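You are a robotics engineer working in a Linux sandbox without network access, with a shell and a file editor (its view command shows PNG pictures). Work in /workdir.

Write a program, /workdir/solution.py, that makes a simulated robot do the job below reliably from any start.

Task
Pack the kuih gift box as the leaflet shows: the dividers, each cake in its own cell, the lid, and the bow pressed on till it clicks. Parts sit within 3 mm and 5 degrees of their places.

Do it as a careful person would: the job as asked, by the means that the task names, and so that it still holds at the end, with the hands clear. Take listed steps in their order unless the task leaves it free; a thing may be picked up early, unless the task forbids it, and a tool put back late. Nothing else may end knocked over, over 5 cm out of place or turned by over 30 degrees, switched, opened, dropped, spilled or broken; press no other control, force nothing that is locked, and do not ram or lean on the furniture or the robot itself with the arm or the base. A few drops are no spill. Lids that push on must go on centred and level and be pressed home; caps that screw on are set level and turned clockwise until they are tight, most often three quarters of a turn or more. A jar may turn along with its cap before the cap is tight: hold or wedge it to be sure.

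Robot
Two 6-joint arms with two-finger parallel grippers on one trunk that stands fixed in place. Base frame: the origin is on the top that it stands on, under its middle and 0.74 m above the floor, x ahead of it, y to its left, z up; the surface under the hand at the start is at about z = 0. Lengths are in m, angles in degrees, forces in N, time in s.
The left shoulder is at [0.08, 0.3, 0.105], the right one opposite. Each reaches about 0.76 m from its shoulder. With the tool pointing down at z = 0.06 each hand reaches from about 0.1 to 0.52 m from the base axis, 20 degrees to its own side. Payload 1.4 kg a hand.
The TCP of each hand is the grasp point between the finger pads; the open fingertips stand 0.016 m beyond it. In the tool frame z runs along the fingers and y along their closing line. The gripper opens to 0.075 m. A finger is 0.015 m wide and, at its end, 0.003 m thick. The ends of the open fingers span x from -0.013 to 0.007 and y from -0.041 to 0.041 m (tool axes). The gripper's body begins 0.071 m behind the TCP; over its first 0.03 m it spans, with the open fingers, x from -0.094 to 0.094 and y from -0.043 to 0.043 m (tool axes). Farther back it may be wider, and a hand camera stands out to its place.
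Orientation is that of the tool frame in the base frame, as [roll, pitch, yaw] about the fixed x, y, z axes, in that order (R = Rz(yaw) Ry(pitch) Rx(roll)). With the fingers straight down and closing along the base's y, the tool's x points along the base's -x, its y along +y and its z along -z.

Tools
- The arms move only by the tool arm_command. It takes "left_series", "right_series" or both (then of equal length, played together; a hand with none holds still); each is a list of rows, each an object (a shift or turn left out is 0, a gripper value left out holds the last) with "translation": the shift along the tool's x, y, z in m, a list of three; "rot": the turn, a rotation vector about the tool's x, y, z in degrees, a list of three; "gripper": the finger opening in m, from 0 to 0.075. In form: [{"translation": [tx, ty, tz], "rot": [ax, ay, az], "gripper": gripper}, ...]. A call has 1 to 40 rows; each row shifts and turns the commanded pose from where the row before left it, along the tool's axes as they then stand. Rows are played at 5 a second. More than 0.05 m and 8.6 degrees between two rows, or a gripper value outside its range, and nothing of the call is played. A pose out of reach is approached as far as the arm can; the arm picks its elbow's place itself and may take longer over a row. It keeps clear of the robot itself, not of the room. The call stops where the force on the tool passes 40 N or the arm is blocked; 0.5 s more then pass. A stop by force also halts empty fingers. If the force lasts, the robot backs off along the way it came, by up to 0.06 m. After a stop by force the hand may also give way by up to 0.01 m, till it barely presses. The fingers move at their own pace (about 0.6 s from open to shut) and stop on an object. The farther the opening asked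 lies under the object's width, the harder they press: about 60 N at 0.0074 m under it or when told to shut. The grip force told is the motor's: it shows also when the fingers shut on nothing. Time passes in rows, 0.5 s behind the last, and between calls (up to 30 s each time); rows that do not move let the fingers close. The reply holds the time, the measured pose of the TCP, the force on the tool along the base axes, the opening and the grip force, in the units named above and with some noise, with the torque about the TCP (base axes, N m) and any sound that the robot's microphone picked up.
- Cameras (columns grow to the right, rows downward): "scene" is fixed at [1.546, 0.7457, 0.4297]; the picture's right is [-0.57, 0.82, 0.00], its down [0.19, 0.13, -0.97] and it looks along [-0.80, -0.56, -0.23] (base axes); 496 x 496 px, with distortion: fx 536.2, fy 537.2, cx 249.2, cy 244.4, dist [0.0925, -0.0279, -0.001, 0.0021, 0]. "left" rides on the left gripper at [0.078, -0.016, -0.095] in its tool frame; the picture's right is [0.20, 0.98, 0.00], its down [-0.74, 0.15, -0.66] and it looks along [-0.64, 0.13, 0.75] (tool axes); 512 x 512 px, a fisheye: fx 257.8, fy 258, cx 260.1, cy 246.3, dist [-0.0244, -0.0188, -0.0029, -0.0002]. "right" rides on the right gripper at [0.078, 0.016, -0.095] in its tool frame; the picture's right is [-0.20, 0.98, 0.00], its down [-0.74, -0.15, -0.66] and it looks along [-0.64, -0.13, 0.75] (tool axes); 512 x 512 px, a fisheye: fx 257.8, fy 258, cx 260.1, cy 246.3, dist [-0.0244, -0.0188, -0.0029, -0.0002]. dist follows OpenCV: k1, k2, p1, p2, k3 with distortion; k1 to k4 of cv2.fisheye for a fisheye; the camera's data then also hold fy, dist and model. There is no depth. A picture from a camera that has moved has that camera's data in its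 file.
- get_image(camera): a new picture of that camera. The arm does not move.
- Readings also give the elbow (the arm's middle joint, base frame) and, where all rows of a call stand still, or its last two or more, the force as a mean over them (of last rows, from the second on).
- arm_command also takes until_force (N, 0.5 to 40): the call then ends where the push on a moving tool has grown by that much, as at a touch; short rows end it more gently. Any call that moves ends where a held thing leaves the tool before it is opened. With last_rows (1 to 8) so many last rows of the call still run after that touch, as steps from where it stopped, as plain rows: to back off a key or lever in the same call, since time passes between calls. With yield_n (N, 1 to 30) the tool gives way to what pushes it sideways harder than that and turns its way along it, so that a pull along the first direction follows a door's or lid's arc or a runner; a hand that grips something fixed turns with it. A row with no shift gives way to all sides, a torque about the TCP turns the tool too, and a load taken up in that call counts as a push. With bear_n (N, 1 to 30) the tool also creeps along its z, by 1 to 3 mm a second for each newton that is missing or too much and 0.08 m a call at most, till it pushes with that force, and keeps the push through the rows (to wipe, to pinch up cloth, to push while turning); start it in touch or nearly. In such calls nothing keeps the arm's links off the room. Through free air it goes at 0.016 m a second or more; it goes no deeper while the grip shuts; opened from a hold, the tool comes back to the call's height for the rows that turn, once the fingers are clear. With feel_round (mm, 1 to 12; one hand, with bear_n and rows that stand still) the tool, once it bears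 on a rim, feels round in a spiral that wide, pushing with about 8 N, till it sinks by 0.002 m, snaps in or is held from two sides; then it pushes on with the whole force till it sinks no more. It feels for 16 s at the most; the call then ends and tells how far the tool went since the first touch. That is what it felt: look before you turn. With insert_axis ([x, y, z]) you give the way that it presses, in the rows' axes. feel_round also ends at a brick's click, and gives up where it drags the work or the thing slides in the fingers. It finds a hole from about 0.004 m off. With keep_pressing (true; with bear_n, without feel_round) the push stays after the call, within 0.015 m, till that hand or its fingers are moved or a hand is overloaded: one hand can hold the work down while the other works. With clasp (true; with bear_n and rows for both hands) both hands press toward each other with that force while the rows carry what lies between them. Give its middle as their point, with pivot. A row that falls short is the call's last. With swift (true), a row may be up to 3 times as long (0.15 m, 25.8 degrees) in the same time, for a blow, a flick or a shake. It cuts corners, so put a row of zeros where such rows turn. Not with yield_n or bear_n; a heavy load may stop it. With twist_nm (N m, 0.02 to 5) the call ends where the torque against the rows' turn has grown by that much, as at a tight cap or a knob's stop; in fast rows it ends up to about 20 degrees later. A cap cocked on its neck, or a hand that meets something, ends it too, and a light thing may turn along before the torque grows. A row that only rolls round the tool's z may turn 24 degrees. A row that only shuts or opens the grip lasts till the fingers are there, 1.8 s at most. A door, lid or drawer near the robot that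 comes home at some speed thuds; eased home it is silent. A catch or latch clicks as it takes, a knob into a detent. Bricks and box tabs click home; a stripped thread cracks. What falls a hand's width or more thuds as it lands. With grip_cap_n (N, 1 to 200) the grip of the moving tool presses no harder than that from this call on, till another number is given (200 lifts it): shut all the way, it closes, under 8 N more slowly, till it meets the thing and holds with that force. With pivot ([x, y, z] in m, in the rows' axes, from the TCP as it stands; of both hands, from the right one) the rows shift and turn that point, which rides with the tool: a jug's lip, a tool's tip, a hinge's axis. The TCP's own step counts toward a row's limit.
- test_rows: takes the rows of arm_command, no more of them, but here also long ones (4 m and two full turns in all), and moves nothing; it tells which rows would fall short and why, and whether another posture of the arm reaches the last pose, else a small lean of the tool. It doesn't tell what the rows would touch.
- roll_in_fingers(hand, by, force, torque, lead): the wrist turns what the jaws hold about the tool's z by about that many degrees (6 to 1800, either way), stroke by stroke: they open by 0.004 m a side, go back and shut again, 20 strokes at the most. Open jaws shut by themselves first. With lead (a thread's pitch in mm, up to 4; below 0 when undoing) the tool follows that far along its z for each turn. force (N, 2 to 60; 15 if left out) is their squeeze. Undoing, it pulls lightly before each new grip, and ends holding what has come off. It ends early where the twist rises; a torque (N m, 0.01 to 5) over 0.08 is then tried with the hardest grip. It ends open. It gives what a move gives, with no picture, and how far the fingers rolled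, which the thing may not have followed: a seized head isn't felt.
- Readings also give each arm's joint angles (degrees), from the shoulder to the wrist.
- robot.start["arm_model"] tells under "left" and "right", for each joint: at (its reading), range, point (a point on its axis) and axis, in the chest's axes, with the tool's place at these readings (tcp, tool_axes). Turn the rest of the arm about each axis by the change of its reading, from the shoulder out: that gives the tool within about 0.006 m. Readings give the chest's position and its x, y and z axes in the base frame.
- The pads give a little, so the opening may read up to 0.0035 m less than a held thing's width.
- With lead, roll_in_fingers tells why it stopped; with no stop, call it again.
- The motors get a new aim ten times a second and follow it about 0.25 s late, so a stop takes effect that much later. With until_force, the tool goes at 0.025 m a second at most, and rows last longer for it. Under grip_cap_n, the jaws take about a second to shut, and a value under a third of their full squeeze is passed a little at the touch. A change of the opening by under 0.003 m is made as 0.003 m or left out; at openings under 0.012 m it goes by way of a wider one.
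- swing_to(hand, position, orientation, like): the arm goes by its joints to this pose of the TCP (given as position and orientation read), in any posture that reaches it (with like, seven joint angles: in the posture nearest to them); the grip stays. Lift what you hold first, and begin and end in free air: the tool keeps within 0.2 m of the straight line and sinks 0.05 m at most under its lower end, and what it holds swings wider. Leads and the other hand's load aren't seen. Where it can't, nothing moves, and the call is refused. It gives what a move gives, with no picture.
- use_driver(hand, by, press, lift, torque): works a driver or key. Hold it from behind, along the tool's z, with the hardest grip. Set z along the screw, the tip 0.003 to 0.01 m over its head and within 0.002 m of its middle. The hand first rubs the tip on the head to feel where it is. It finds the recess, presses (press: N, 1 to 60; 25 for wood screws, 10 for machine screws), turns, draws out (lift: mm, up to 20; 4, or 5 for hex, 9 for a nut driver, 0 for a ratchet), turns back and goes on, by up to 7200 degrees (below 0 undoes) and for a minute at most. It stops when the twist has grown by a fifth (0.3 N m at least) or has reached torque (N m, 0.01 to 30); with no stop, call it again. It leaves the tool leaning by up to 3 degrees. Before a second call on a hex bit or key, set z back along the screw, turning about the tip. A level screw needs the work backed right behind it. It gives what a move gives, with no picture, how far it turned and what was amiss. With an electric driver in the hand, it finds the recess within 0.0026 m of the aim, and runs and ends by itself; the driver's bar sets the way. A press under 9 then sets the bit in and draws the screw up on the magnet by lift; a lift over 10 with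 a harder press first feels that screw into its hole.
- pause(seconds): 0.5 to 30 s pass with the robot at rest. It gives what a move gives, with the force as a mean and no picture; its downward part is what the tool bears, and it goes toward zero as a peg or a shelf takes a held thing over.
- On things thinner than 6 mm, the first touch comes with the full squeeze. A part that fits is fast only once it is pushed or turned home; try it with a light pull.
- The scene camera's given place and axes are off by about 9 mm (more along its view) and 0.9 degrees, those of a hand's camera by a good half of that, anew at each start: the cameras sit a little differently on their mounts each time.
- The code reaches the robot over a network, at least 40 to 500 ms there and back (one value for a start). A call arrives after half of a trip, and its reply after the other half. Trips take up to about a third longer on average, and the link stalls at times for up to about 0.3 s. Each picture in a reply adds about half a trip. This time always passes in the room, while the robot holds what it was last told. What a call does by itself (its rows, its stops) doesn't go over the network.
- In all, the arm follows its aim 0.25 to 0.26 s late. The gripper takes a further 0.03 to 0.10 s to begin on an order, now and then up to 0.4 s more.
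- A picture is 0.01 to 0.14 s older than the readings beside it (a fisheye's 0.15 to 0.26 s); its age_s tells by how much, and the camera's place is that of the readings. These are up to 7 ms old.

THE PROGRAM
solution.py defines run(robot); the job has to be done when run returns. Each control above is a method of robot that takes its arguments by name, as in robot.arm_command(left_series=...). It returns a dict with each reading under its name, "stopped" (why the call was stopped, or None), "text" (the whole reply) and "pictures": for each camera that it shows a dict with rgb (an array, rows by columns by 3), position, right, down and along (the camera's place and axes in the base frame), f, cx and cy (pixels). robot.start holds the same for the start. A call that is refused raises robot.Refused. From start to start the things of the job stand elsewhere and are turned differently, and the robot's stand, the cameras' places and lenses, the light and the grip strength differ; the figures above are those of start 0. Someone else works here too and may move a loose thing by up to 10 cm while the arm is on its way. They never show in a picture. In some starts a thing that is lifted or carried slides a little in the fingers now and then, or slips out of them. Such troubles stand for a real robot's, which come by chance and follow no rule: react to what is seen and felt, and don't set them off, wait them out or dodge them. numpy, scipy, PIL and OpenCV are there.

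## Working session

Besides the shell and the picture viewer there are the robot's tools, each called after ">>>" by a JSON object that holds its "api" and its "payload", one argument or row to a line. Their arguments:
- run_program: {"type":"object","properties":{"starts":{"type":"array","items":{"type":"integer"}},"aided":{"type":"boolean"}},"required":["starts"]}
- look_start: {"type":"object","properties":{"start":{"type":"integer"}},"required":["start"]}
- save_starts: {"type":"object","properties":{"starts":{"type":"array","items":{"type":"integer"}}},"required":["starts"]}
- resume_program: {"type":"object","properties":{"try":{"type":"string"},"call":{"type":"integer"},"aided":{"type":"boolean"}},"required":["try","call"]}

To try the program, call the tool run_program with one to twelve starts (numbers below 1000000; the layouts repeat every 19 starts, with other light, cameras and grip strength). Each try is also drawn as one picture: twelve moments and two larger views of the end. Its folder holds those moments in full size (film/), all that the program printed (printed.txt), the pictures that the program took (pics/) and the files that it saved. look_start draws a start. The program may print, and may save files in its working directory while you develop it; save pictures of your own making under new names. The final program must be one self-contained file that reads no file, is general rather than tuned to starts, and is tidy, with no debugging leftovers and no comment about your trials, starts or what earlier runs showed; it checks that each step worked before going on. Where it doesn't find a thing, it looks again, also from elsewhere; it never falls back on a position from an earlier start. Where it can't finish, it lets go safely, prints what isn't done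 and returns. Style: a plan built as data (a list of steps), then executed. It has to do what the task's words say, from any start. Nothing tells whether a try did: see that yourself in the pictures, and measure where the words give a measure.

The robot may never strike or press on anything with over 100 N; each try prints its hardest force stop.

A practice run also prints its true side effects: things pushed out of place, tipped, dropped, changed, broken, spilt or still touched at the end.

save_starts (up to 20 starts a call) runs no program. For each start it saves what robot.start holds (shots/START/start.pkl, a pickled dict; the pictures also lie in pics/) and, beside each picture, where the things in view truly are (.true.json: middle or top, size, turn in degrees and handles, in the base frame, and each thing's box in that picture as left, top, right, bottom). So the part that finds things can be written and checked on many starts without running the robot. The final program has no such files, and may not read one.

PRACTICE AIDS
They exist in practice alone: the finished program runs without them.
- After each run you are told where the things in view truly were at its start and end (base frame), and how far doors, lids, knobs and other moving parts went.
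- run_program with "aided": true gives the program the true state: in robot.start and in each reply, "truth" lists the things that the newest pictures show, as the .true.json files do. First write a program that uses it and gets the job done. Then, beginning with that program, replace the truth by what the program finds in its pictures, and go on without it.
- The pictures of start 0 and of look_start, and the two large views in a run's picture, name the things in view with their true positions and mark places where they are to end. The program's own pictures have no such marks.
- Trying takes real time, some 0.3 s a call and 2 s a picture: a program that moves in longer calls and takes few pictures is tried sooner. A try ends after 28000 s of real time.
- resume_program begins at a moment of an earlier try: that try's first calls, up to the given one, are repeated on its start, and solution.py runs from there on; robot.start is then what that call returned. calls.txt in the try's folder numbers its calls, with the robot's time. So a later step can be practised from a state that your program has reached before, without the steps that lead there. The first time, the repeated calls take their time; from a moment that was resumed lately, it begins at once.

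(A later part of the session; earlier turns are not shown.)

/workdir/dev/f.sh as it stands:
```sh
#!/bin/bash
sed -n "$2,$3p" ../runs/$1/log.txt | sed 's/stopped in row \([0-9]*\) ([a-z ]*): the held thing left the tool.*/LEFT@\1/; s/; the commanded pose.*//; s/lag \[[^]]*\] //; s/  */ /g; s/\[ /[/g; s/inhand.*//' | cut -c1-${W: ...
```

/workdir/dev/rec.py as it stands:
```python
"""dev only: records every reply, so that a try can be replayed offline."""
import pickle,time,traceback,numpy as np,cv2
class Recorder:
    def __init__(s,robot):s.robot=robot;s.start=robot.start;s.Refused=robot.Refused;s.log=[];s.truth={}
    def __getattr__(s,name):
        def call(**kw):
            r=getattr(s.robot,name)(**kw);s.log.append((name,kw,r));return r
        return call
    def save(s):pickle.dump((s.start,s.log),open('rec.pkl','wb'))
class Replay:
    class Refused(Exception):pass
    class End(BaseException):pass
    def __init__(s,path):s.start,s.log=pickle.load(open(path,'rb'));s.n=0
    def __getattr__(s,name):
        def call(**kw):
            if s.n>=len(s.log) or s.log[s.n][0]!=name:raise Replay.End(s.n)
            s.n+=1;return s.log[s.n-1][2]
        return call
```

```bash
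cd /workdir/dev; cat harness.py; head -30 ../runs/074_start105/calls.txt | tr '\n' ';'; W=200 ./f.sh 074_start105 1 60; cat ../runs/073_start105/pics/005_left.json | head -c 1500
```

```text
"""dev: runs a function on a Packer with logging, drawn pictures, checkpoints and a recording."""
import sys,os,time,traceback,pickle,copy;sys.path.insert(0,'/workdir/dev')
import sol,dbg,cv2,numpy as np
from sol import *
from rec import Recorder,Replay
np.set_printoptions(precision=1,suppress=True,linewidth=200)
U=spread(1,1,1,1,1,1)
PARTS=DIVIDERS+CAKES+[LID,BOW]
LOG=[];CFG=dict(out='.',draw=True,base=0)
def log(*a):LOG.append(' '.join(str(x) for x in a))
def say(*a):log(*a);print(*a)
def calls(R):return CFG['base']+(len(R.log) if isinstance(R,Recorder) else R.n)
def patch(cls,name):
    def deco(f):
        old=getattr(cls,name);old=getattr(old,'orig',old)
        def new(s,*a,**k):return f(old,s,*a,**k)
        new.orig=old;setattr(cls,name,new)
    return deco
@patch(World,'look')
def _(f,W,arm,*wanted):
    r=f(W,arm,*wanted)
    log('look',W.looks,arm.side,dbg.tracks(W,wanted) if wanted else '','MISSED '+','.join(dbg.short(t) for t in W.things if t.missed) if any(t.missed for t in W.things) else '', 'inhand %s'%(untwist(arm.held.local)/U) if arm.held else '')
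    if CFG['draw']:cv2.imwrite(f"{CFG['out']}/L{W.looks:03d}.jpg",dbg.draw(W,arm,sol),[1,88])
    return r
@patch(World,'judge')
def _(f,W,arm,node,*a):
    m=f(W,arm,node,*a);node.latest=dbg.Brief(m);return m
@patch(Arm,'send')
def _(f,a,poses,grip=None,**kw):
    try:r=f(a,poses,grip,**kw);return r
    except Exception as e:r=repr(e);raise
    finally:
        if 'r' in locals():
            e=a.told(a.reply)
            ex=[x for x in a.reply['text'].split('\n') if not x.startswith(('left','right','time','chest'))]
            log(' ',calls(a.robot),'t%.0f'%a.reply['time'],a.side[0],len(poses),'p',a.pose[:3,3]*1e3,'lag',(poses[-1]-e)[:3,3]*1e3,'F',a.force,'w%.1f g%.1f'%(a.opening*1e3,a.reply[a.side+'_grip_force']),r or '',' '.join(ex)[:200])
@patch(Arm,'follow')
def _(f,a,path,stride,**kw):
    r=f(a,path,stride,**kw);g=a.chain.tool(np.array(path[-1]));e=a.chain.tool(a.q)
    LOG[-1]+=' miss %s %.1f'%((e-g)[:3,3]*1e3,sol.apart(e,g)[1]/DEG);return r
@patch(Setback,'__init__')
def _(f,e,*a):
    f(e,*a);log('SETBACK',a[0])
class P(pickle.Pickler):
    def persistent_id(s,o):
        if isinstance(o,(Recorder,Replay)):return 'robot'
        if isinstance(o,(View,Match)):return 'none'
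        if isinstance(o,Shape):return 'none'
        if isinstance(o,Part):return PARTS.index(o) if o in PARTS else None
        if isinstance(o,dict) and 'pictures' in o:return 'reply'
def ck(W,name):
    log('CK',name,calls(W.robot))
    with open(f"{CFG['out']}/ck_{name}.pkl",'wb') as f:P(f).dump((calls(W.robot),W))
def load(path,R):
    class Un(pickle.Unpickler):
        def persistent_load(s,i):return PARTS[i] if isinstance(i,int) else dict(robot=R,none=None,reply=R.start)[i]
    CFG['base'],W=Un(open(path,'rb')).load()
    for t in W.things:t.shape,t.bulk,t.family=(TOPS if t.parent is W.box and t.kind in TOPS else SHAPES)[t.kind],BULKS[t.kind],t.kind.split()[-1]
    W.setbacks=0
    for t in W.things:t.home=getattr(t,'home',None);t.taken_at=getattr(t,'taken_at',t.home);t.seen=t.seen or -2
    for t in W.things:t.period=PERIODS.get(t.kind,90)*DEG
    for a in W.arms:a.shunned=getattr(a,'shunned',[])
    return W
def main(robot,job,out='.',resume=None):
    CFG.update(out=out,base=0);LOG.clear()
    R=robot if isinstance(robot,Replay) else Recorder(robot);W=load('/workdir/runs/'+resume,R) if resume else Packer(R);t0=time.time()
    try:job(W)
    except Replay.End as e:print('replay ends at',e)
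    except Exception:
        print(traceback.format_exc()[-(60 if 'too many' in traceback.format_exc()[-40:] else 500):])
    if R is not robot and 'truth' in robot.start and len(W.packed)>9:
        import score
        try:say(score.score(robot.get_image(camera='scene')['truth']))
        except Exception as e:print('no score',repr(e))
    print('real %.0fs cpu %.0fs looks %d calls %d'%(time.time()-t0,time.process_time(),W.looks,calls(R)))
    open(out+'/log.txt','w').write('\n'.join(LOG)+'\n')
    if R is not robot:R.save();ck(W,'end')
    return W
def err(W,way):return untwist(inv(W.box.pose@way.place)@way.thing.pose)/U
@patch(Packer,'way')
def _(f,W,step,things=None):
    w=f(W,step,things)
    if things is None:log('WAY',step.kind,w and '%s %.1f tilt %.0f at %s'%(w.arm.side,w.cost,np.arccos(-w.grasp[2,2])/DEG,w.grasp[:3,3]*1e3))
    return w
@patch(Packer,'sits')
def _(f,W,step,*a):
    t=W.packed.get(step)
    if t is None or t.parent is not W.box:return f(W,step,*a)
    last=[t.pose];put=t.put
    t.put=lambda *x:(last.append(t.pose),put(*x))
    try:r=f(W,step,*a)
    finally:del t.put
    T=inv(W.seat(t,step.place))@(last[-1] if len(last)>1 else t.pose)
    log('SITS',step.kind,r,T[:3,3]*1e3,'%.1f %.1f'%(np.arccos(min(T[2,2],1))/DEG,wrap(yaw_of(T),np.pi/2)/DEG));return r
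@patch(Packer,'stand')
def _(f,W,steps,*a):
    t=time.process_time();r=f(W,steps,*a)
    log('STAND',len(steps),r and '%s %s %.0f -> %s %.0f rel %.0f'%(r[0].arm.side,r[0].path[0,:2,3]*1e3,yaw_of(r[0].path[0])/DEG,r[0].path[-1,:2,3]*1e3,yaw_of(r[0].path[-1])/DEG,r[1]/DEG),'%.0fs'%(time.process_time()-t));return r
def told(h):return h and '%s %s turn %.0f tilt %.0f at %s by %s'%(dbg.short(h.thing),h.arm.side,yaw_of(inv(h.path[0])@h.path[-1])/DEG,np.arccos(-h.poses[0,2,2])/DEG,h.grasp[:2,3]*1e3,(h.path[-1]-h.path[0])[:2,3]*1e3)
@patch(Packer,'lid_haul')
def _(f,W,*but):
    h=f(W,*but);log('HAUL',len(but),'lack %.0f'%(1e3*W.lid_lack(W.lid.pose)),told(h));return h
@patch(Packer,'tugs')
def _(f,W,*but):
    hs=f(W,*but);log('TUGS',len(but),np.array([1e3*W.too_far(d.pose) for d in W.contents(W.rack)]),' | '.join(told(h) for h in hs));return hs
def steps(W,ks):
    for k in ks:ck(W,k);log('STEP',PLAN[k].title);W.persist(PLAN[k].job,*PLAN[k].details)
1 2.4 s arm_command;2 4.8 s arm_command;3 6.1 s arm_command;4 6.3 s get_image;5 9.7 s arm_command;6 9.8 s get_image;7 13.9 s arm_command;8 14.1 s get_image;9 18.2 s arm_command;10 18.4 s get_image;11 21.8 s arm_command;12 22.0 s get_image;13 24.6 s arm_command;14 26.0 s arm_command;15 26.2 s get_image;16 29.3 s arm_command;17 29.4 s get_image;18 32.4 s arm_command;19 32.6 s get_image;20 35.7 s arm_command;21 35.9 s get_image;22 38.7 s arm_command;23 48.7 s arm_command;24 52.3 s arm_command;25 52.5 s get_image;26 54.9 s arm_command;27 55.0 s get_image;28 57.0 s arm_command;29 58.6 s arm_command;30 63.5 s arm_command;CK 0 0
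STEP lift the hands
 1 t2 l 9 p [278.6 299.7 318.8] F [-0.1 -1.7 -4.3] w75.0 g0.2 miss [1.3 1.4 -0.9] 0.4
 2 t5 r 9 p [271.4 -255.5 320.3] F [-0.1 -1.9 -1.3] w75.0 g0.0 miss [-1. -1.4 0.6] 0.2
CK 1 2
STEP find everything
 3 t6 l 3 p [276.9 300.8 320.3] F [0.8 -1.2 1.3] w75.0 g0.0 miss [-0.3 1.1 0.6] 0.4
look 1 left 
 5 t10 l 10 p [284.9 134.7 251. ] F [0.1 0.6 0.1] w50.0 g0.0 miss [-1.3 -1.1 -1.7] 0.2
look 2 left MISSED rack 
 7 t14 l 9 p [167. 53.4 249.9] F [1.5 -1.6 1.9] w30.0 g0.0 miss [0.4 2.1 -0.5] 0.3
look 3 left 
 9 t18 l 10 p [298.4 129.7 319.4] F [0.4 -1.1 0.6] w15.0 g0.1 miss [-1. 3. -0.7] 0.4
look 4 left 
 11 t22 l 12 p [337.5 348. 249.3] F [-2.2 -0.8 -2.7] w75.0 g0.1 miss [-0.6 -1. -1.3] 0.3
look 5 left 
 13 t25 l 8 p [257.6 294.8 321.8] F [0.6 0.8 2.6] w75.0 g0.1 miss [1.3 -3.6 0.4] 0.4
 14 t26 r 4 p [277.5 -299.5 319.5] F [-0.5 0.6 -0.5] w75.0 g0.0 miss [0.3 0.2 -0.2] 0.3
look 6 right 
 16 t29 r 10 p [290.5 -144.5 248.2] F [-2.1 -1.8 -3.5] w50.0 g0.0 miss [-1.1 1.6 1.3] 0.6
look 7 right 
 18 t32 r 9 p [180.8 -64.2 246.6] F [1. 2.6 2.2] w30.0 g0.0 miss [1. 1. 1.8] 0.5
look 8 right 
 20 t36 r 10 p [304. -136.7 312.7] F [0.8 1.4 1.7] w15.0 g0.0 miss [-0. -2.1 2.8] 0.4
look 9 right 
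 22 t39 r 9 p [252.9 -301.3 312.2] F [0.4 1.1 1.6] w15.0 g0.2 miss [0.4 1.7 0.8] 0.8
CK 2 22
STEP draw far dividers within reach
TUGS 1 [66.6 95.5 80.3 112.1] yd left turn -16 tilt 50 at [88.9 0. ] by [-41.8 41.2] | yd left turn 0 tilt 50 at [88.9 0. ] by [-53.6 12.5] | wd left turn 0 tilt 50 at [88.9 -0. ] by [-53.6 12.5] | wd
STAND 4 left [496.2 140.3] -113 -> [436.2 296.3] -143 rel 0 7s
 23 t49 r 10 p [206.3 -426. 308.9] F [1.6 0.7 1.8] w15.0 g0.1 miss [2.3 -2.9 -2.1] 0.4
 24 t52 l 15 p [412.2 175.2 92.3] F [-1.1 0.4 -0.2] w21.3 g0.0 miss [0.9 0.7 -0.7] 0.2
look 10 left box:58,86/1245/10110/131 
 26 t55 l 7 p [409.7 173.9 53.5] F [0.7 -0.3 0.9] w21.3 g0.0 miss [0.1 -0.4 1.4] 0.2
look 11 left box:61,90/1285/11713/133 
 28 t57 l 4 p [410. 175.4 36.8] F [0.3 -0.5 1.1] w21.3 g0.1 miss [0.3 -0.5 -0.3] 0.3
 29 t59 l 2 p [409.8 175.2 35.8] F [-0.7 0.1 0.1] w2.9 g33.4 
 30 t64 l 21 p [382.7 364.8 36.1] F [3.9 -1.9 2.4] w2.9 g33.5 miss [3.1 -4.3 -0.9] 0.5
 31 t64 l 2 p [379.1 367.4 35.2] F [1.9 -0.1 0.2] w16.7 g0.0 
 32 t67 l 8 p [377.1 366.7 84.2] F [-3.7 -0.9 -2.9] w16.7 g0.0 miss [-1.8 -1.3 -1. ] 0.2
look 12 left box:79,94/1075/9127/131 
TUGS 0 [64.9 93.8 78.5 110.4] yd left turn -16 tilt 46 at [88.7 -0. ] by [-42. 41.] | yd left turn 0 tilt 46 at [88.7 0. ] by [-53.6 12.2] | wd left turn 0 tilt 46 at [88.7 0. ] by [-53.6 12.3] | wd l
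 34 t71 l 15 p [655.7 117.6 82.8] F [-9.2 3.9 -1.6] w16.7 g0.0 miss [-3.6 -1.3 1.9] 0.1
look 13 left yd:81,73/152/851/106 
 36 t74 l 7 p [676.2 122.9 48.8] F [6.1 -2.8 1.8] w16.7 g0.1 miss [1. -0.8 1.3] 0.3
look 14 left yd:78,75/114/762/108 
 38 t76 l 4 p [676.9 123.9 32. ] F [-6. 2. -0.4] w16.7 g0.0 miss [-0.2 -1. -1.4] 0.2
 39 t77 l 2 p [676.9 123.7 31.9] F [0.6 -0.5 0.6] w2.1 g60.3 
 40 t82 l 24 p [639.2 189.5 32.5] F [4.6 -1. 0.3] w2.1 g60.0 miss [1.1 -1.1 0.5] 0.3
 41 t83 l 1 p [638.7 189.4 32.7] F [-1.6 0.3 -1. ] w2.1 g60.4 miss [-0.5 -0.3 0.1] 0.1
 42 t84 l 2 p [639. 189.3 32.1] F [3.1 -0.7 -0.1] w16.9 g0.0 
 43 t87 l 8 p [639. 189.2 78.4] F [-0.6 0.6 -1.5] w16.9 g0.1 miss [-0.1 -0.3 -3.6] 0.4
look 15 left yd:75,92/184/842/106 
TUGS 0 [0.5 57.6 56.1 61.5] yd left turn 0 tilt 46 at [88.7 -0. ] by [-53.7 11.9] | wd left turn 0 tilt 46 at [88.7 -0. ] by [-53.3 11.9] | wd left turn 0 tilt 50 at [88.9 -0. ] by [-53.4 11.9]
 45 t89 l 4 p [664. 150. 80.5] F [-8.8 2.2 -1.8] w16.9 g0.0 miss [-2.2 -0.9 -0.3] 0.5
look 16 left yd:73,90/142/642/108 
 47 t91 l 6 p [683.8 145.1 48.9] F [-9. 2.5 -0.8] w16.9 g0.0 miss [1.4 -0.4 1.4] 0.5
look 17 left yd:77,78/110/767/110 
 49 t93 l 4 p [685. 145.5 35.2] F [-4.4 0.9 0.3] w16.9 g0.0 miss [0.1 -0.3 1.8] 0.2
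 50 t94 l 2 p [685.6 145.5 34. ] F [-5.2 1.3 0.1] w2.1 g60.1 
{"position": [0.1583, 0.2855, 0.3327], "right": [-0.1413, 0.9799, -0.1406], "down": [0.0577, 0.15, 0.9871], "along": [0.9883, 0.1314, -0.0777], "f": 257.8, "cx": 260.1, "cy": 246.3, "fy": 258.0, "dist": [-0.0244, -0.0188, -0.0029, -0.0002], "model": "fisheye", "age_s": 0.176}
```

```bash
cd /workdir/dev; cat src/d_belief.py src/e_eye.py
```

```text
# ---------------------------------------------------------------- what is known

class Belief:
    """One Kalman filter over the errors of both arms, their cameras and the places of all things."""

    def __init__(self):
        self.cover, self.members = np.zeros((0, 0)), []

    def join(self, member, sigma):
        known = len(self.cover)
        self.cover = np.pad(self.cover, (0, len(sigma)))
        self.members.append(member)
        member.slot = slice(known, len(self.cover))
        self.loosen(member, sigma)

    def loosen(self, member, sigma, keep=1.):
        """Adds doubt to a member's part of the state; keep is how much of the old error lasts."""
        self.cover[member.slot] *= keep
        self.cover[:, member.slot] *= keep
        self.cover[member.slot, member.slot] += covariance(sigma)

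    def fuse(self, J, weight, pull):
        """Takes in a measurement of J @ state that is given in information form."""
        PJ = self.cover @ J.T
        gain = PJ @ np.linalg.inv(np.eye(len(J)) + weight @ J @ PJ)
        self.cover = self.cover - gain @ weight @ PJ.T
        self.cover = (self.cover + self.cover.T) / 2
        for member in self.members:
            member.correct(gain[member.slot] @ pull)


class Node:
    """A pose that is held relative to a parent node (None: the robot's base frame)."""

    def __init__(self, belief, parent, local, sigma):
        self.belief, self.parent, self.local = belief, parent, local
        belief.join(self, sigma)

    @property
    def pose(self):
        return self.local if self.parent is None else self.parent.pose @ self.local

    def jacobian(self):
        """How the node moves, as a twist in the base frame, with each number of the filter's state."""
        J = np.zeros((6, len(self.belief.cover))) if self.parent is None else self.parent.jacobian()
        J[:, self.slot] += adjoint(self.pose)
        return J

    def correct(self, change):
        self.local = self.local @ twist(change)

    def relabel(self, turn):
        """Turns the node's axes about their z, as a symmetric thing allows."""
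        cover, A = self.belief.cover, adjoint(about(2, -turn))
        self.local = self.local @ about(2, turn)
        cover[self.slot] = A @ cover[self.slot]
        cover[:, self.slot] = cover[:, self.slot] @ A.T

    def put(self, parent, pose, sigma):
        """Starts afresh at this pose in the base frame, riding on another parent."""
        self.parent, self.local = parent, pose if parent is None else inv(parent.pose) @ pose
        self.belief.loosen(self, sigma, keep=0)


class Chain:
    """An arm's nominal kinematics, in closed form and for stacks of poses.

    Joints: heading, shoulder (from upright), elbow (from straight), wrist pitch, wrist yaw, roll.
    """

    def __init__(self, model, chest):
        joints = [0, 1, 3, 4, 5, 6]
        points, axes = np.array(model['point'])[joints] + chest, np.array(model['axis'])[joints]
        tool = frame(np.array(model['tcp']) + chest, np.array(model['tool_axes']).T)
        wrist = points[5] + axes[5] * ((points[4] - points[5]) @ axes[5])
        self.base = points[0] * [1, 1, 0]
        self.shoulder = np.array([norm((points[1] - points[0])[:2]), points[1, 2]])
        self.lengths = norm(np.diff([*points[1:4], wrist], axis=0))
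        self.tip = (tool[:3, 3] - wrist) @ tool[:3, :3]
        sense = np.sign([axes[0, 2], 1, 1, 1, axes[4] @ tool[:3, 0], axes[5] @ tool[:3, 2]])
        travel = (np.array(model['range']).T - model['at'])[:, joints] * DEG
        self.low, self.high = np.sort(self.joints(tool) + sense * travel, axis=0)

    def joints(self, tool):
        """The joint angles for a tool pose; the elbow is straight (0) where it is out of reach."""
        wrist = tool[..., :3, 3] - tool[..., :3, :3] @ self.tip - self.base
        heading = np.arctan2(wrist[..., 1], wrist[..., 0])
        M = about(2, -heading) @ tool
        pitch = np.arctan2(M[..., 0, 2], M[..., 2, 2]) % (2 * np.pi)
        upper, fore, last = self.lengths
        r = norm(wrist[..., :2]) - self.shoulder[0] - last * np.sin(pitch)
        z = wrist[..., 2] - self.shoulder[1] - last * np.cos(pitch)
        elbow = np.arccos(np.clip((r * r + z * z - upper ** 2 - fore ** 2) / (2 * upper * fore), -1, 1))
        lean = np.arctan2(r, z) - np.arctan2(fore * np.sin(elbow), upper + fore * np.cos(elbow))
        return np.stack([heading, lean, elbow, pitch - lean - elbow, -np.arcsin(np.clip(M[..., 1, 2], -1, 1)),
                         np.arctan2(M[..., 1, 0], M[..., 1, 1])], -1)

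    def links(self, q):
        """The places of the shoulder, the elbow and the two wrist joints."""
        angles = np.cumsum(q[..., 1:4], -1)
        steps = self.lengths[:, None] * np.stack([np.sin(angles), np.cos(angles)], -1)
        r, z = np.moveaxis(self.shoulder + np.tri(4, 3, -1) @ steps, -1, 0)
        return self.base + np.stack([r * np.cos(q[..., :1]), r * np.sin(q[..., :1]), z], -1)

    def tool(self, q):
        turn = about(2, q[..., 0]) @ about(1, q[..., 1:4].sum(-1)) @ about(0, q[..., 4]) @ about(2, q[..., 5])
        return frame(self.links(q)[..., 3, :]) @ turn @ frame(self.tip)

    def loads(self, q):
        """The weight's torque on each joint (N m), roughly."""
        links, heading = self.links(q), np.stack([np.cos(q[..., 0]), np.sin(q[..., 0])], -1)
        hand = apply(self.tool(q), [(-.03, 0, -.09)])
        r = (np.concatenate([links, hand], -2)[..., :2] * heading[..., None, :]).sum(-1)
        weights = np.array([0, 10, 7, 6, 7])
        return np.stack([(r[..., k + 1:] - r[..., k:k + 1]) @ weights[k + 1:] for k in range(3)], -1)


class Flange:
    """The tool as it truly stands for given motor angles: joint offsets, sag and a shifted base."""

    LASH = .08 * DEG

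    def __init__(self, belief, chain, q):
        self.chain, self.q, self.lash = chain, q, 0.
        self.base = Node(belief, None, frame(chain.base + [.0028, 0, -.0018]) @ about(1, -.75 * DEG),
                         spread(2, 2, 2, .2, .2, .1))
        self.errors = np.array([0, .2, -.3, 0, 0, 0, .05, .055, .3]) * DEG
        belief.join(self, np.array([.5, .4, .4, 2.8, 1.5, 1.8, .03, .03, .1]) * DEG)
        # The arm is set up so that joint offsets leave the TCP in place when it points down at mid reach.
        middle = chain.joints(frame(chain.base + [.33, 0, .1]) @ about(1, np.pi))
        self.pinned = (chain.tool(middle + 1e-6 * np.eye(6)) - chain.tool(middle))[:, :3, 3].T / 1e-6

    def correct(self, change):
        self.errors = self.errors + change

    def bent(self, q):
        """True minus read joint angles."""
        return self.errors[:6] + (self.errors[6:] * self.chain.loads(q)) @ np.eye(3, 6, 1) + self.lash * np.eye(6)[0]

    def mounting(self):
        return self.base.pose @ frame(-self.chain.base - self.pinned @ self.errors[:6])

    def pose_at(self, q):
        return self.mounting() @ self.chain.tool(q + self.bent(q))

    def joints_for(self, pose):
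        q = self.chain.joints(inv(self.mounting()) @ pose)
        return q - self.bent(q - self.bent(q))

    @property
    def pose(self):
        return self.pose_at(self.q)

    def jacobian(self):
        poses = self.mounting() @ self.chain.tool(self.q + self.bent(self.q) + 1e-6 * np.eye(7, 6, -1))
        screws = untwist(poses[1:] @ inv(poses[0])).T / 1e-6
        J = self.base.jacobian()
        J[:, self.slot] = np.c_[screws - np.eye(6, 3) @ self.pinned, screws[:, 1:4] * self.chain.loads(self.q)]
        return J
IN_PADS = spread(3, .4, 3, .5, 3, .5)           # how far a held thing may slide unnoticed, in the tool's axes


class Thing(Node):
    """A thing on the table. Its pose counts once it is found; it is missed while it is not seen where it was."""

    def __init__(self, belief, kind):
        super().__init__(belief, None, np.eye(4), np.zeros(6))
        self.kind, self.shape, self.bulk = kind, SHAPES[kind], BULKS[kind]
        self.found, self.missed, self.seen, self.merit = False, False, -2, 0.
        self.family, self.taken_at, self.home = kind.split()[-1], None, None
        self.period = PERIODS.get(kind, 90) * DEG

    def put(self, parent, pose, sigma):
        super().put(parent, pose, sigma)
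        self.shape = (TOPS if isinstance(parent, Thing) and self.kind in TOPS else SHAPES)[self.kind]

    def play(self):
        """The ways in which a held thing may slide in the pads, in its own axes; the lid may also spin."""
        own = spread(.3, .3, .3, .1, .1, 3 * (self.kind == 'lid'))
        return np.c_[adjoint(inv(self.local)) * IN_PADS, np.diag(own)]

    def squeeze(self, opening):
        """A cake or the bow gives way between the pads."""
        if self.family in ('cake', 'bow'):
            shape = SHAPES[self.kind]
            self.shape = shape.squeezed(self.local[1, :3], np.clip(opening / 2 / shape.high[1], .5, 1))


GROUND = Shape([('table', brick((-1500, 1500), (-1500, 1500), (-10, 0)))])
WOBBLE = spread(.6, .6, .6, .15, .15, .15)      # what the arm's model leaves unexplained in a new posture
BLUR = spread(.25, .25, .25, .12, .12, .12)     # what a match gets wrong however clear the picture is
NUDGE = spread(3, 3, .3, .1, .1, 3)             # how far a resting thing may have been pushed unnoticed


class Eye:
    """One hand's tool and camera as nodes of the filter."""

    def __init__(self, belief, side, start):
        self.belief, self.side = belief, side
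        self.chain = Chain(start['arm_model'][side], np.round(start['chest position'], 3))
        picture = start['pictures'][side]
        axes = np.array([picture['right'], picture['down'], picture['along']]).T
        read = self.told(start)
        self.flange = Flange(belief, self.chain, self.chain.joints(read))
        self.tool = Node(belief, self.flange, np.eye(4), WOBBLE)
        mount = inv(read) @ frame(picture['position'], Rotation.from_matrix(axes).as_matrix())
        self.camera = Node(belief, self.tool, mount, spread(3.5, 3.5, 3.5, .5, .5, .5))
        self.opening, self.balance, self.view = start[side + '_width'], PALETTE[0], None

    def told(self, reply):
        turn = Rotation.from_euler('xyz', reply[self.side + '_orientation'], degrees=True)
        return frame(reply[self.side + '_position'], turn.as_matrix())

    def moved(self, q):
        """Takes in new motor angles: the gears' play changes sides and the unexplained error fades."""
        flange, change = self.flange, q - self.flange.q
        flange.q, flange.lash = q, np.clip(flange.lash - change[0], -flange.LASH, flange.LASH)
        keep = np.exp(-norm(change) / .6)
        self.tool.local = twist(keep * untwist(self.tool.local))
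        self.belief.loosen(self.tool, WOBBLE * np.sqrt(1 - keep ** 2), keep)

    def take(self, picture, empty):
        """Makes a picture the current view; empty fingers in it tell how the camera sits."""
        self.view = View(picture, self.camera.pose, self.balance)
        self.balance, hand = self.view.balance, hand_shape(round(self.opening / MM * 2) / 2)
        if empty:
            match = self.match(self.tool, hand, [], spread(.3, .3, .3, .1, .1, .1))
            if match.share > .5:
                self.accept(self.tool, match, spread(.5, .3, .5, .5, .5, .5))
        self.view.cover(hand, inv(self.camera.local))

    def relation(self, node):
        """How a node's pose as the camera sees it depends on the filter's state."""
        return adjoint(inv(node.pose)) @ (node.jacobian() - self.camera.jacobian())

    def scene(self, things):
        seen_from = inv(self.camera.pose)
        return [(GROUND, seen_from)] + [(thing.shape, seen_from @ thing.pose) for thing in things]

    def match(self, node, shape, others, slack):
        J = self.relation(node)
        doubt = J @ self.belief.cover @ J.T + covariance(slack)
        return Match(self.view, shape, inv(self.camera.pose) @ node.pose, doubt, self.scene(others))

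    def accept(self, node, match, blur=BLUR, slack=None):
        """Feeds a match to the filter. One that disagrees with it is put down to the thing having moved."""
        J, soften = self.relation(node), np.linalg.inv(np.eye(6) + match.weight * blur ** 2)
        weight, pull = soften @ match.weight, soften @ match.pull
        doubt = J @ self.belief.cover @ J.T
        scaled = np.linalg.solve(np.eye(6) + weight @ doubt, pull)
        rest = match.offset - doubt @ scaled
        match.surprise = scaled @ doubt @ scaled + rest @ weight @ rest
        if slack is not None and match.surprise > 20:
            self.belief.loosen(node, slack)
        self.belief.fuse(J, weight, pull)
```

```bash
cd /workdir/dev; cat src/f_arm.py | head -120; cat rec.py; cat dbg.py
```

```text
# ---------------------------------------------------------------- moving

class Setback(Exception):
    """A move or a check did not go as meant; the things in doubt are looked for and the step is tried afresh."""

    def __init__(self, what, *doubted):
        super().__init__(what)
        self.doubted = doubted


FRICTION = np.array([.14, .35, .13, .2, .22, .17]) * DEG     # how far each joint trails its command
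STIFFNESS = 550                                              # of the arm in touch (N a metre)


class Arm(Eye):
    """One arm. Poses are true ones in the base frame, except aim: the commanded pose, as the robot reads it."""

    def __init__(self, robot, belief, side):
        super().__init__(belief, side, robot.start)
        self.robot, self.aim, self.lead = robot, self.told(robot.start), np.zeros(6)
        self.held, self.reply, self.clicks, self.shunned = None, robot.start, 0, []
        self.camera_y = round(self.camera.local[1, 3] / MM)

    @property
    def q(self):
        return self.flange.q

    @property
    def pose(self):
        return self.tool.pose

    @property
    def force(self):
        return np.array(self.reply.get(self.side + '_mean force', self.reply[self.side + '_ft_force']))

    @property
    def squeeze(self):
        return self.reply[self.side + '_grip_force']

    def joints_for(self, poses):
        return self.flange.joints_for(poses)

    def strain(self, q):
        """How awkward each posture is: 0 at best, infinite where a joint is at its end or the reach runs out."""
        room = np.minimum(q - self.chain.low, self.chain.high - q) / DEG
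        room[..., 2] = np.minimum(room[..., 2], (q[..., 2] / DEG - 10) / 2)
        dislike = sum(6 * np.exp(-(norm(q - shunned) / .25) ** 2) for shunned in self.shunned)
        return np.where(room.min(-1) > 1, (4 / (np.maximum(room, 1) + 3)).sum(-1) - .4 + dislike, np.inf)

    def balls(self, q, opening=None):
        """Balls that fill the hand and the arm's links in each posture."""
        opening = self.opening if opening is None else opening
        hand = carry(self.flange.pose_at(q), hand_balls(round(opening / MM), self.camera_y))
        parts = np.array([0, .4, .7, 1, 1.2, 1.45, 1.7, 2, 2.5])
        links = np.maximum(1 - abs(parts[:, None] - np.arange(4)), 0) @ self.chain.links(q)
        radii = np.broadcast_to(np.array([50, 40, 40, 55, 65, 55, 45, 42, 42])[:, None] * MM, links.shape[:-1] + (1,))
        return np.concatenate([hand, np.concatenate([links, radii], -1)], -2)

    def send(self, poses, grip=None, **options):
        """Commands these poses, one a row; tells why the robot stopped short, if it did."""
        steps = untwist(inv(np.r_[[self.aim], poses[:-1]]) @ poses)
        rows = [dict(translation=step[:3].tolist(), rot=(step[3:] / DEG).tolist()) for step in steps]
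        if grip is not None:
            rows[0]['gripper'] = float(np.clip(grip, 0, .075))
        for first in range(0, len(rows), 40):
            self.reply = self.robot.arm_command(**{self.side + '_series': rows[first:first + 40]}, **options)
            self.aim = poses[min(first + 40, len(rows)) - 1]
            self.moved(self.chain.joints(self.told(self.reply)))
            self.opening = self.reply[self.side + '_width']
            self.clicks += any(sound in str(self.reply.get('heard')) for sound in ('snap', 'click'))
            balked = 'out of reach' in self.reply['text']
            if balked:
                self.shunned.append(self.chain.joints(poses[-1]))
            if self.reply['stopped'] or balked:
                self.aim, self.lead = self.told(self.reply), np.zeros(6)
                return self.reply['stopped'] or 'out of reach'

    def follow(self, path, stride, free=False, **options):
        """Moves through these postures by at most stride a row, leading each joint by its friction."""
        path = np.r_[[self.q], path]
        fine = np.concatenate([np.linspace(a, b, 12)[1:] for a, b in zip(path, path[1:])])
        start, leads = self.chain.joints(self.aim), [self.lead]
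        for change in np.diff(fine, axis=0, prepend=path[:1]):
            leads.append(np.clip(leads[-1] + 3 * change, -FRICTION, FRICTION))
        fine = np.r_[[start], fine + leads[1:] + np.linspace(1, 0, len(fine))[:, None] * (start - self.q - self.lead)]
        poses = self.chain.tool(fine)
        steps = untwist(inv(poses[:-1]) @ poses[1:])
        way = np.r_[0, np.cumsum(np.maximum(norm(steps[:, :3]) / stride,
                                            norm(steps[:, 3:]) / min(stride * 5, 7.5 * DEG)) + 1e-9)]
        marks = np.linspace(0, way[-1], int(way[-1]) + 2)[1:]
        if way[-1] > 2:
            marks = np.r_[marks[0] / 3, marks[:-1], marks[-1] - marks[0] / 3, marks[-1]]
        rows = np.stack([np.interp(marks, way, joint) for joint in fine.T], -1)
        rows = np.r_[rows, rows[-1:].repeat(2 * free, 0)]
        self.lead = leads[-1]
        stopped = self.send(self.chain.tool(rows), **options)
        if free and not stopped:
            self.aim = self.chain.tool(rows[-1] + .3 * (self.q + self.lead - rows[-1]))
        return stopped

    def line(self, *goals, stride=.01, **options):
        """Moves the tool straight to each of these poses in turn."""
        poses = [between(a, b, np.linspace(0, 1, 9)[1:]) for a, b in zip([self.pose, *goals], goals)]
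        path = self.joints_for(np.concatenate(poses) @ inv(self.tool.local))
        if path[-1, 2] < 2 * DEG or (path[3:] < self.chain.low).any() or (path[3:] > self.chain.high).any():
            raise Setback('the way is out of reach')
        return self.follow(path, stride, **options)

    def miss(self, goal, lever=.04):
        """How far the tool is from a pose; height counts half, a turn as it shows at the end of the lever."""
        return np.hypot(norm((goal - self.pose)[:3, 3] * [1, 1, .5]), lever * apart(goal, self.pose)[1])

    def settle(self, goal, within=.8 * MM, lever=.04):
        """Brings the tool to rest closely at a pose in free air."""
        for _ in range(5):
            if self.miss(goal, lever) < within:
                return
            if self.line(goal, free=True) or (self.pose - goal)[2, 3] > 5 * MM and self.force[2] > 10:
                raise Setback('the hand met something')

"""dev only: records every reply, so that a try can be replayed offline."""
import pickle,time,traceback,numpy as np,cv2
class Recorder:
    def __init__(s,robot):s.robot=robot;s.start=robot.start;s.Refused=robot.Refused;s.log=[];s.truth={}
    def __getattr__(s,name):
        def call(**kw):
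            r=getattr(s.robot,name)(**kw);s.log.append((name,kw,r));return r
        return call
    def save(s):pickle.dump((s.start,s.log),open('rec.pkl','wb'))
class Replay:
    class Refused(Exception):pass
    class End(BaseException):pass
    def __init__(s,path):s.start,s.log=pickle.load(open(path,'rb'));s.n=0
    def __getattr__(s,name):
        def call(**kw):
            if s.n>=len(s.log) or s.log[s.n][0]!=name:raise Replay.End(s.n)
            s.n+=1;return s.log[s.n-1][2]
        return call
import numpy as np,cv2
def short(t):return ''.join(w[0] for w in t.kind.split()) if ' ' in t.kind else t.kind
def tracks(W,only=None):return ' '.join('%s:%d,%d/%d/%d/%d'%(short(t),t.latest.share*100,getattr(t.latest,'crisp',0)*100,t.latest.length,t.latest.area,t.latest.agrees*100) for t in (only or W.things) if hasattr(t,'latest') and t.latest.length>0)
def draw(W,a,S,scale=2):
    v=a.view;im=cv2.resize((255*np.clip(v.image[...,::-1]/255.,0,1)**.8).astype(np.uint8),None,fx=scale,fy=scale,interpolation=cv2.INTER_CUBIC)
    for t in W.found():
        pose=S.inv(a.camera.pose)@t.pose;o=S.Outline(v,t.shape,pose,a.scene(W.found(t)))
        for p in v.project(S.apply(pose,o.points)):
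            cv2.circle(im,tuple(int(x) for x in np.round(((p+.5)*scale-.5)*16)),12,(255,255,0) if t.seen==W.looks else (0,0,255),-1,cv2.LINE_AA,4)
    return im[::-1,::-1].copy()
class Brief:
    def __init__(s,m):s.crisp,s.share,s.length,s.area,s.agrees=m.crisp,m.share,m.length,m.area,m.agrees
```

```bash
cd /workdir/dev; cat src/c_seeing.py
```

```text
# ---------------------------------------------------------------- pictures

PALETTE = np.array(list(COLOUR.values()), float)
LUMA = np.array([.3, .59, .11])
SCATTER = .3 ** 2 * PALETTE[:, :, None] * PALETTE[:, None] + 9 ** 2 * np.eye(3)


def contrasts():
    """For each pair of stuffs, the mix of red, green and blue that steps by one between them in any shade."""
    step = PALETTE[:, None] - PALETTE
    mix = np.linalg.solve(SCATTER[:, None] + SCATTER, step[..., None])[..., 0]
    power = (mix * step).sum(-1, keepdims=True)
    mix, plainness = mix / np.maximum(power, 1.5), np.clip(power[..., 0] / 8, .1, 1) * (power[..., 0] > .2)
    for lit, behind in [(top, 'shade') for top in ('pink', 'yellow', 'blue', 'green')] + [('yellow', 'lemon')]:
        pair = STUFF.index(lit), STUFF.index(behind)
        mix[pair], plainness[pair] = 2 * LUMA / (PALETTE[pair[0]] @ LUMA), .6
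    return mix, plainness


CONTRAST, PLAINNESS = contrasts()
HUES = dict(blue=(90, 165, .25), pink=(10, 65, .33), red=(-40, 10, .5), yellow=(-102, -45, .27),
            green=(-142, -102, .3), ribbon=(-178, -138, .3))    # from and to in degrees, least saturation


class View:
    """A fisheye picture, balanced on the table's colour. Points are given in the camera's axes."""

    def __init__(self, picture, pose, balance):
        self.focus = np.array([picture['f'], picture['fy']])
        self.centre, self.bend = np.array([picture['cx'], picture['cy']]), np.r_[picture['dist'][::-1], 1]
        rgb = picture['rgb'].astype(np.float32)
        self.pixels = np.dstack(np.meshgrid(*map(np.arange, rgb.shape[1::-1])))
        self.lit = (norm(self.pixels - self.centre) < 262).astype(np.uint8)
        self.clear = self.lit.copy()
        self.balance = self.table_colour(rgb[::4, ::4], pose, balance)
        self.image = rgb * (PALETTE[0] / self.balance).astype(np.float32)

    def table_colour(self, rgb, pose, known):
        rays = self.rays(self.pixels[::4, ::4]) @ pose[:3, :3].T
        red, green, blue = np.moveaxis(rgb + 1, -1, 0)
        pink = ((rays[..., 2] < -pose[2, 3]) & (green > 50) & (red > 1.06 * green) & (red < 1.5 * green)
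                & (red * blue > 1.02 * green ** 2) & (blue < 1.15 * green))
        if pink.sum() < 100:
            return known
        return np.median(rgb[pink & (green >= np.median(green[pink]))], axis=0)

    def project(self, points):
        r = np.hypot(points[..., 0], points[..., 1]) + 1e-12
        angle = np.arctan2(r, points[..., 2])
        scale = angle * np.polyval(self.bend, np.minimum(angle, 1.3) ** 2) / r
        return points[..., :2] * scale[..., None] * self.focus + self.centre

    def rays(self, pixels):
        xy = (pixels - self.centre) / self.focus
        angle = r = norm(xy)[..., None] + 1e-12
        for _ in range(6):
            angle = r / np.polyval(self.bend, np.minimum(angle, 1.3) ** 2)
        return np.concatenate([xy * np.sin(angle) / r, np.cos(angle)], -1)

    @staticmethod
    def sample(image, pixels, how=cv2.INTER_LINEAR):
        count = pixels.size // 2
        spots = np.zeros((count // 512 + 1, 512, 2), np.float32)
        spots.reshape(-1, 2)[:count] = pixels.reshape(-1, 2)
        values = cv2.remap(image, spots, None, how).reshape((-1,) + image.shape[2:])
        return values[:count].reshape(pixels.shape[:-1] + image.shape[2:])

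    def sees(self, pixels):
        return self.sample(self.clear, pixels, cv2.INTER_NEAREST) > 0

    def cover(self, shape, pose, margin=3):
        """Marks the pixels as hidden that a shape stands in front of."""
        t = np.linspace(0, 1, 16)[:, None, None]
        for k in range(len(shape.stuff)):
            edges = shape.edges[shape.owners == k]
            points = apply(pose, (edges[:, 0] * (1 - t) + edges[:, 1] * t).reshape(-1, 3))
            points = points[points[:, 2] > .05 * norm(points)]
            if len(points):
                hull = cv2.convexHull(self.project(points).round().astype(np.int32))
                cv2.fillConvexPoly(self.clear, hull, 0)
                cv2.polylines(self.clear, [hull], True, 0, 2 * margin)

    def soft(self):
        return cv2.GaussianBlur(self.image, None, 1.5)

    def slopes(self):
        """By what part each colour changes from pixel to pixel, rightward and downward."""
        image = np.log(cv2.GaussianBlur(self.image, None, .8) + 20)
        return cv2.Sobel(image, -1, 1, 0) / 8, cv2.Sobel(image, -1, 0, 1) / 8

    def tints(self):
        """For each tint a picture that tells how much each pixel has it, from 0 to 1."""
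        image = cv2.GaussianBlur(self.image, None, .7)
        red, green, blue = np.moveaxis(np.log(image + 8), -1, 0)
        warm, cool, light = red - green - .08, blue - green + .06, image.mean(-1)
        hue, strength = np.arctan2(cool, warm) / DEG, np.hypot(warm, cool)
        tints = {name: (hue > low) & (hue < high) & (strength > least) for name, (low, high, least) in HUES.items()}
        tints.update(table=(warm > .065) & (warm < .32) & (abs(cool + .03) < .14) & (light > 60),
                     dark=(light < 70) & (strength < .35), pale=(warm < .07) & (strength < .38) & (light > 55),
                     bright=np.clip(image[..., 1] / cv2.blur(image[..., 1], (25, 25)) - .8, 0, .5) * 2,
                     gilt=np.clip((cv2.medianBlur(cool, 5) + cv2.blur(cool, (15, 15))) / 2 - cool - .02, 0, .08) / .08)
        tints['glare'] = (light > 165) & (strength < .33) & ((warm < .065) | (abs(cool + .03) > .07))
        tints['paper'] = tints['pale'] & (light > .7 * cv2.dilate(light, np.ones((31, 31))))
        return {name: cv2.GaussianBlur(tint.astype(np.float32), None, .8) for name, tint in tints.items()}

    def spot(self, look, camera, free, places, count):
        """The likeliest poses of a thing with this look at the given places, judged by the free pixels."""
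        period, rows = look
        free = free.astype(np.float32)

        def rate(poses, tint, wanted, points):
            pixels = self.project(apply(inv(camera) @ poses, np.array(points) * MM))
            seen, has = self.sample(free, pixels), self.sample(self.tints[tint], pixels)
            return ((seen * (has if wanted else 1 - has)).mean(-1) + .05) / (seen.mean(-1) + .25)

        poses = flat(*places.T, np.arctan2(*(camera[:2, 3] - places).T[::-1]))
        poses = poses[rate(poses, *rows[0]) > .45]
        if period == 360:
            poses = poses[np.argsort(norm(poses[:, :3, 3] - camera[:3, 3]))[:1500]]
        turns = about(2, np.arange(0, period or 1, 6) * DEG)
        scores = np.ones((len(turns), len(poses)))
        for done, row in enumerate(rows, 1):
            alive = np.nonzero(scores > .3 ** done * .5)
            scores[alive] *= rate(poses[alive[1]] @ turns[alive[0]], *row)
            scores[scores < .45 ** len(rows)] = 0
        found, apart = [], max(norm(np.array(rows[1][2])[:, :2]).mean() * MM / 2, .03)
        while len(found) < count and scores.size and scores.max() > 0:
            turn, place = np.unravel_index(scores.argmax(), scores.shape)
            found.append((poses[place] @ turns[turn], scores.max() ** (1 / len(rows))))
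            scores[:, norm(poses[:, :3, 3] - poses[place, :3, 3]) < apart] = 0
        return found

    def agreement(self, shape, pose, scene):
        """How many pixels of a shape should show, and the share of them that have its tints or are washed out."""
        corners = self.project(apply(pose, np.concatenate(shape.corners))).clip(0, 511)
        low, size = corners.min(0), np.ptp(corners, axis=0) + 1e-6
        pixels = low + size * np.random.default_rng(0).random((1200, 2))
        pixels = pixels[self.sees(pixels)]
        rays = self.rays(pixels)
        depth, stuff = first_hit([(shape, pose)], rays)
        shows = np.isfinite(depth)
        shows[shows] = depth[shows] < first_hit(scene, rays[shows])[0]
        has, count = 0., 0
        for name, (tint, usual) in TINT_OF.items():
            spots = pixels[shows & (stuff == STUFF.index(name))]
            if len(spots):
                tinted, washed = (self.sample(self.tints[which], spots) for which in (tint, 'glare'))
                has += np.maximum(tinted / usual, washed).sum()
                count += len(spots)
        return count * size.prod() / 1200, has / max(count, 1)


def first_hit(scene, rays):
    """Distance and stuff of what each camera ray meets first in a scene: a list of (shape, pose)."""
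    depth, stuff = np.full(len(rays), np.inf), np.full(len(rays), STUFF.index('far'))
    for shape, pose in scene:
        far, met = shape.hit(-pose[:3, 3] @ pose[:3, :3], rays @ pose[:3, :3])
        depth, stuff = np.minimum(depth, far), np.where(far < depth, met, stuff)
    return depth, stuff


class Outline:
    """Points along the visible outline of a shape, with the colour step to be expected across each."""

    def __init__(self, view, shape, pose, scene):
        eye = -pose[:3, 3] @ pose[:3, :3]
        facing = np.einsum('nkj,nj->nk', shape.edges[:, 2:], eye - shape.edges[:, 0])
        rim = (facing[:, 0] * facing[:, 1] < 0) & shape.traced[shape.owners]
        edges, owners = shape.edges[rim], shape.owners[rim]
        lengths = norm(view.project(apply(pose, edges[:, 1])) - view.project(apply(pose, edges[:, 0])))
        ends = np.cumsum(np.minimum(lengths, 300))
        gap = np.clip(ends[-1] / 400, 2, 5)
        steps = np.interp(np.arange(.5 * gap, ends[-1] + gap / 2, gap), np.r_[0, ends], np.arange(len(ends) + 1))
        index = np.minimum(steps.astype(int), len(ends) - 1)
        a, b, n1, n2 = np.moveaxis(edges[index], 1, 0)
        points = a + (b - a) * (steps - index)[:, None]
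        out = unit(np.cross(b - a, points - eye))
        out *= np.sign((out * (n1 + n2)).sum(1))[:, None]
        far = norm(points - eye)
        on, beside = apply(pose, points), apply(pose, points + out * far[:, None] * 1.5 / view.focus[0])
        depth, back = first_hit([(shape, pose), *scene], unit(np.r_[on, beside]))
        stuff, back = shape.stuff[owners[index]], back[len(on):]
        face = np.where(facing[rim][index, :1] > 0, n1, n2)
        mirrors = (stuff == STUFF.index('card')) & (face[:, 2] < .5) & ((face * (eye - points)).sum(1) < .6 * far)
        keep = (view.sees(view.project(on)) & (depth[:len(on)] > far - .8 * MM) & ~mirrors
                & (depth[len(on):] > far - 4 * MM) & (PLAINNESS[stuff, back] > 0))
        self.view, self.gap = view, gap
        self.points, self.along, self.out = points[keep], unit(b - a)[keep], out[keep]
        self.stuff, self.back = stuff[keep], back[keep]
        self.contrast = CONTRAST[self.stuff, self.back]

    def pixels(self, pose):
        """Where the points lie in the picture, and their outward normals there."""
        at, ahead, outside = (self.view.project(apply(pose, self.points + 1e-4 * step))
                              for step in (0, self.along, self.out))
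        normal = unit((ahead - at)[..., ::-1] * [1, -1])
        return at, normal * np.sign(((outside - at) * normal).sum(-1, keepdims=True))

    def score(self, poses, width, most=70):
        """How well the colours on both sides of the outline agree, for each of a stack of poses."""
        pick = slice(None, None, len(self.points) // most + 1)
        normal = self.pixels(poses[0])[1][pick]
        at = self.view.project(apply(poses, self.points[pick]))
        inside, outside = at - width * normal, at + width * normal
        step = self.view.sample(self.view.soft, inside) - self.view.sample(self.view.soft, outside)
        step = np.clip((step * self.contrast[pick]).sum(-1), -.3, .7) / .7
        return np.where(self.view.sees(inside) & self.view.sees(outside), step, .15).mean(-1)

    def crispness(self, pose):
        """The part of the outline along which there runs an edge, of whatever colours."""
        at, normal = self.pixels(pose)
        along, offsets = normal[:, None, ::-1] * [1, -1], np.arange(-4, 5) / 2
        line = at[:, None] + offsets[:, None] * normal[:, None]
        slopes = np.stack([sum(self.view.sample(image, line + k * along) for k in (-1.5, 0, 1.5)) / 3
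                           for image in self.view.slopes], -1)
        across, askew = (norm((slopes * way[:, :, None]).sum(-1)) for way in (normal[:, None], along))
        height = summit(across, offsets[1:-1], 1, (across > 1.5 * askew)[:, 1:-1])[1]
        return np.clip(height / .02 - 1, 0, 1).mean()

    def seek(self, pose, reach):
        """For each point the likeliest edge within reach pixels: (place, normal, trust).

        Colour tells which edge it is; brightness, which the camera keeps sharper, tells just where it lies.
        """
        at, normal = self.pixels(pose)
        offsets = np.arange(-2 * reach - 8, 2 * reach + 9) / 2
        line = at[:, None] + offsets[:, None] * normal[:, None]
        along = normal[:, None, ::-1] * [1, -1]
        colours = sum(self.view.sample(self.view.image, line + k * along) for k in (-1, 0, 1)) / 3
        colours[~self.view.sees(line)] = np.nan
        slopes = (colours[:, :-6] + 2 * colours[:, 1:-5] + colours[:, 2:-4]
                  - colours[:, 4:-2] - 2 * colours[:, 5:-1] - colours[:, 6:]) / 4
        offsets = offsets[4:-4]
        near = np.exp(-(offsets / reach) ** 2) * (abs(offsets) <= reach)
        rough, height = summit(np.einsum('nsc,nc->ns', slopes, self.contrast), offsets, .5, near)
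        step = (PALETTE[self.stuff] - PALETTE[self.back]) @ LUMA
        light = np.sign(step[:, None]) * (slopes @ LUMA)
        fine, sharp = summit(light, offsets, 60, np.exp(-((offsets - rough[:, None]) / 2) ** 2))
        offset = np.where((abs(step) > 40) & (sharp > 20) & (abs(fine - rough) < 2.8), fine, rough)
        return at + offset[:, None] * normal, normal, np.clip((height - .05) / .15, 0, 1)


def summit(curves, places, most, liking):
    """The place and the height of each curve's best peak; heights count up to a limit, and as they are liked."""
    before, middle, after = curves[:, :-2], curves[:, 1:-1], curves[:, 2:]
    peaks = np.where((middle >= before) & (middle > after) & (liking > 0), middle, 0)
    best = (np.clip(peaks, 0, most) * liking).argmax(1)
    a, b, c, peak = (np.nan_to_num(v[np.arange(len(best)), best]) for v in (before, middle, after, peaks))
    return places[best] + .5 * np.clip((a - c) / np.minimum(2 * (a - 2 * b + c), -1e-6), -.5, .5), peak


class Match:
    """A shape's pose in a view, found from a guess with this covariance (as a twist in the shape's axes).

    offset is the twist from the guess, weight its information matrix, share the part of the outline that is seen
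    in the expected colours, and crisp the part that is seen at all.
    """

    def __init__(self, view, shape, guess, doubt, scene):
        self.offset, self.weight = np.zeros(6), np.zeros((6, 6))
        self.share = self.crisp = self.length = 0.
        trace = lambda: Outline(view, shape, guess @ twist(self.offset), scene)
        outline, prior = trace(), np.linalg.inv(doubt)
        if len(outline.points) < 12:
            return
        self.search(outline, guess, doubt)
        for reach in (5, 4, 3, 2, 2):
            if reach in (5, 3):
                outline = trace()
            if len(outline.points) < 12:
                return
            edge, normal, trust = outline.seek(guess @ twist(self.offset), reach)
            poses = guess @ twist(self.offset + 1e-6 * np.eye(7, 6, -1))
            misses = ((view.project(apply(poses, outline.points)) - edge) * normal).sum(-1)
            miss, J, step = misses[0], (misses[1:] - misses[0]).T / 1e-6, np.zeros(6)
            for width in np.array([3, 2, 1.5, 1, 1, 1]) * max(reach / 4, .7):
                w = trust / (1 + ((miss + J @ step) / width) ** 2) ** 2 * outline.gap / 10
                self.weight = J.T @ (J * w[:, None])
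                step = -np.linalg.solve(self.weight + prior, J.T @ (w * miss) + prior @ self.offset)
            self.offset = self.offset + step
        self.share = np.average(trust * (abs(miss + J @ step) < 1.2), weights=PLAINNESS[outline.stuff, outline.back])
        self.crisp, self.length = outline.crispness(guess @ twist(self.offset)), len(miss) * outline.gap
        self.pull = prior @ self.offset + self.weight @ self.offset

    def search(self, outline, guess, doubt):
        """Narrows a wide guess down by drawing poses and keeping those that fit the picture best."""
        draws, prior, cloud = np.random.default_rng(0), np.linalg.inv(doubt), doubt
        for _ in range(5):
            offsets = self.offset + draws.normal(size=(500, 6)) @ np.linalg.cholesky(cloud).T * 1.3
            offsets[0] = self.offset
            poses = guess @ twist(offsets)
            scatter = norm(outline.view.project(apply(poses[:40], outline.points[::5])).std(0)).mean()
            if scatter < 1.8:
                return
            score = outline.score(poses, np.clip(scatter / 5, 1.5, 4))
            best = offsets[np.argsort(.008 * (offsets @ prior * offsets).sum(1) - score)[:15]]
            self.offset = best[:3].mean(0) if scatter < 4 else best[0]
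            cloud = .7 * np.cov(best.T) + .1 * cloud
```

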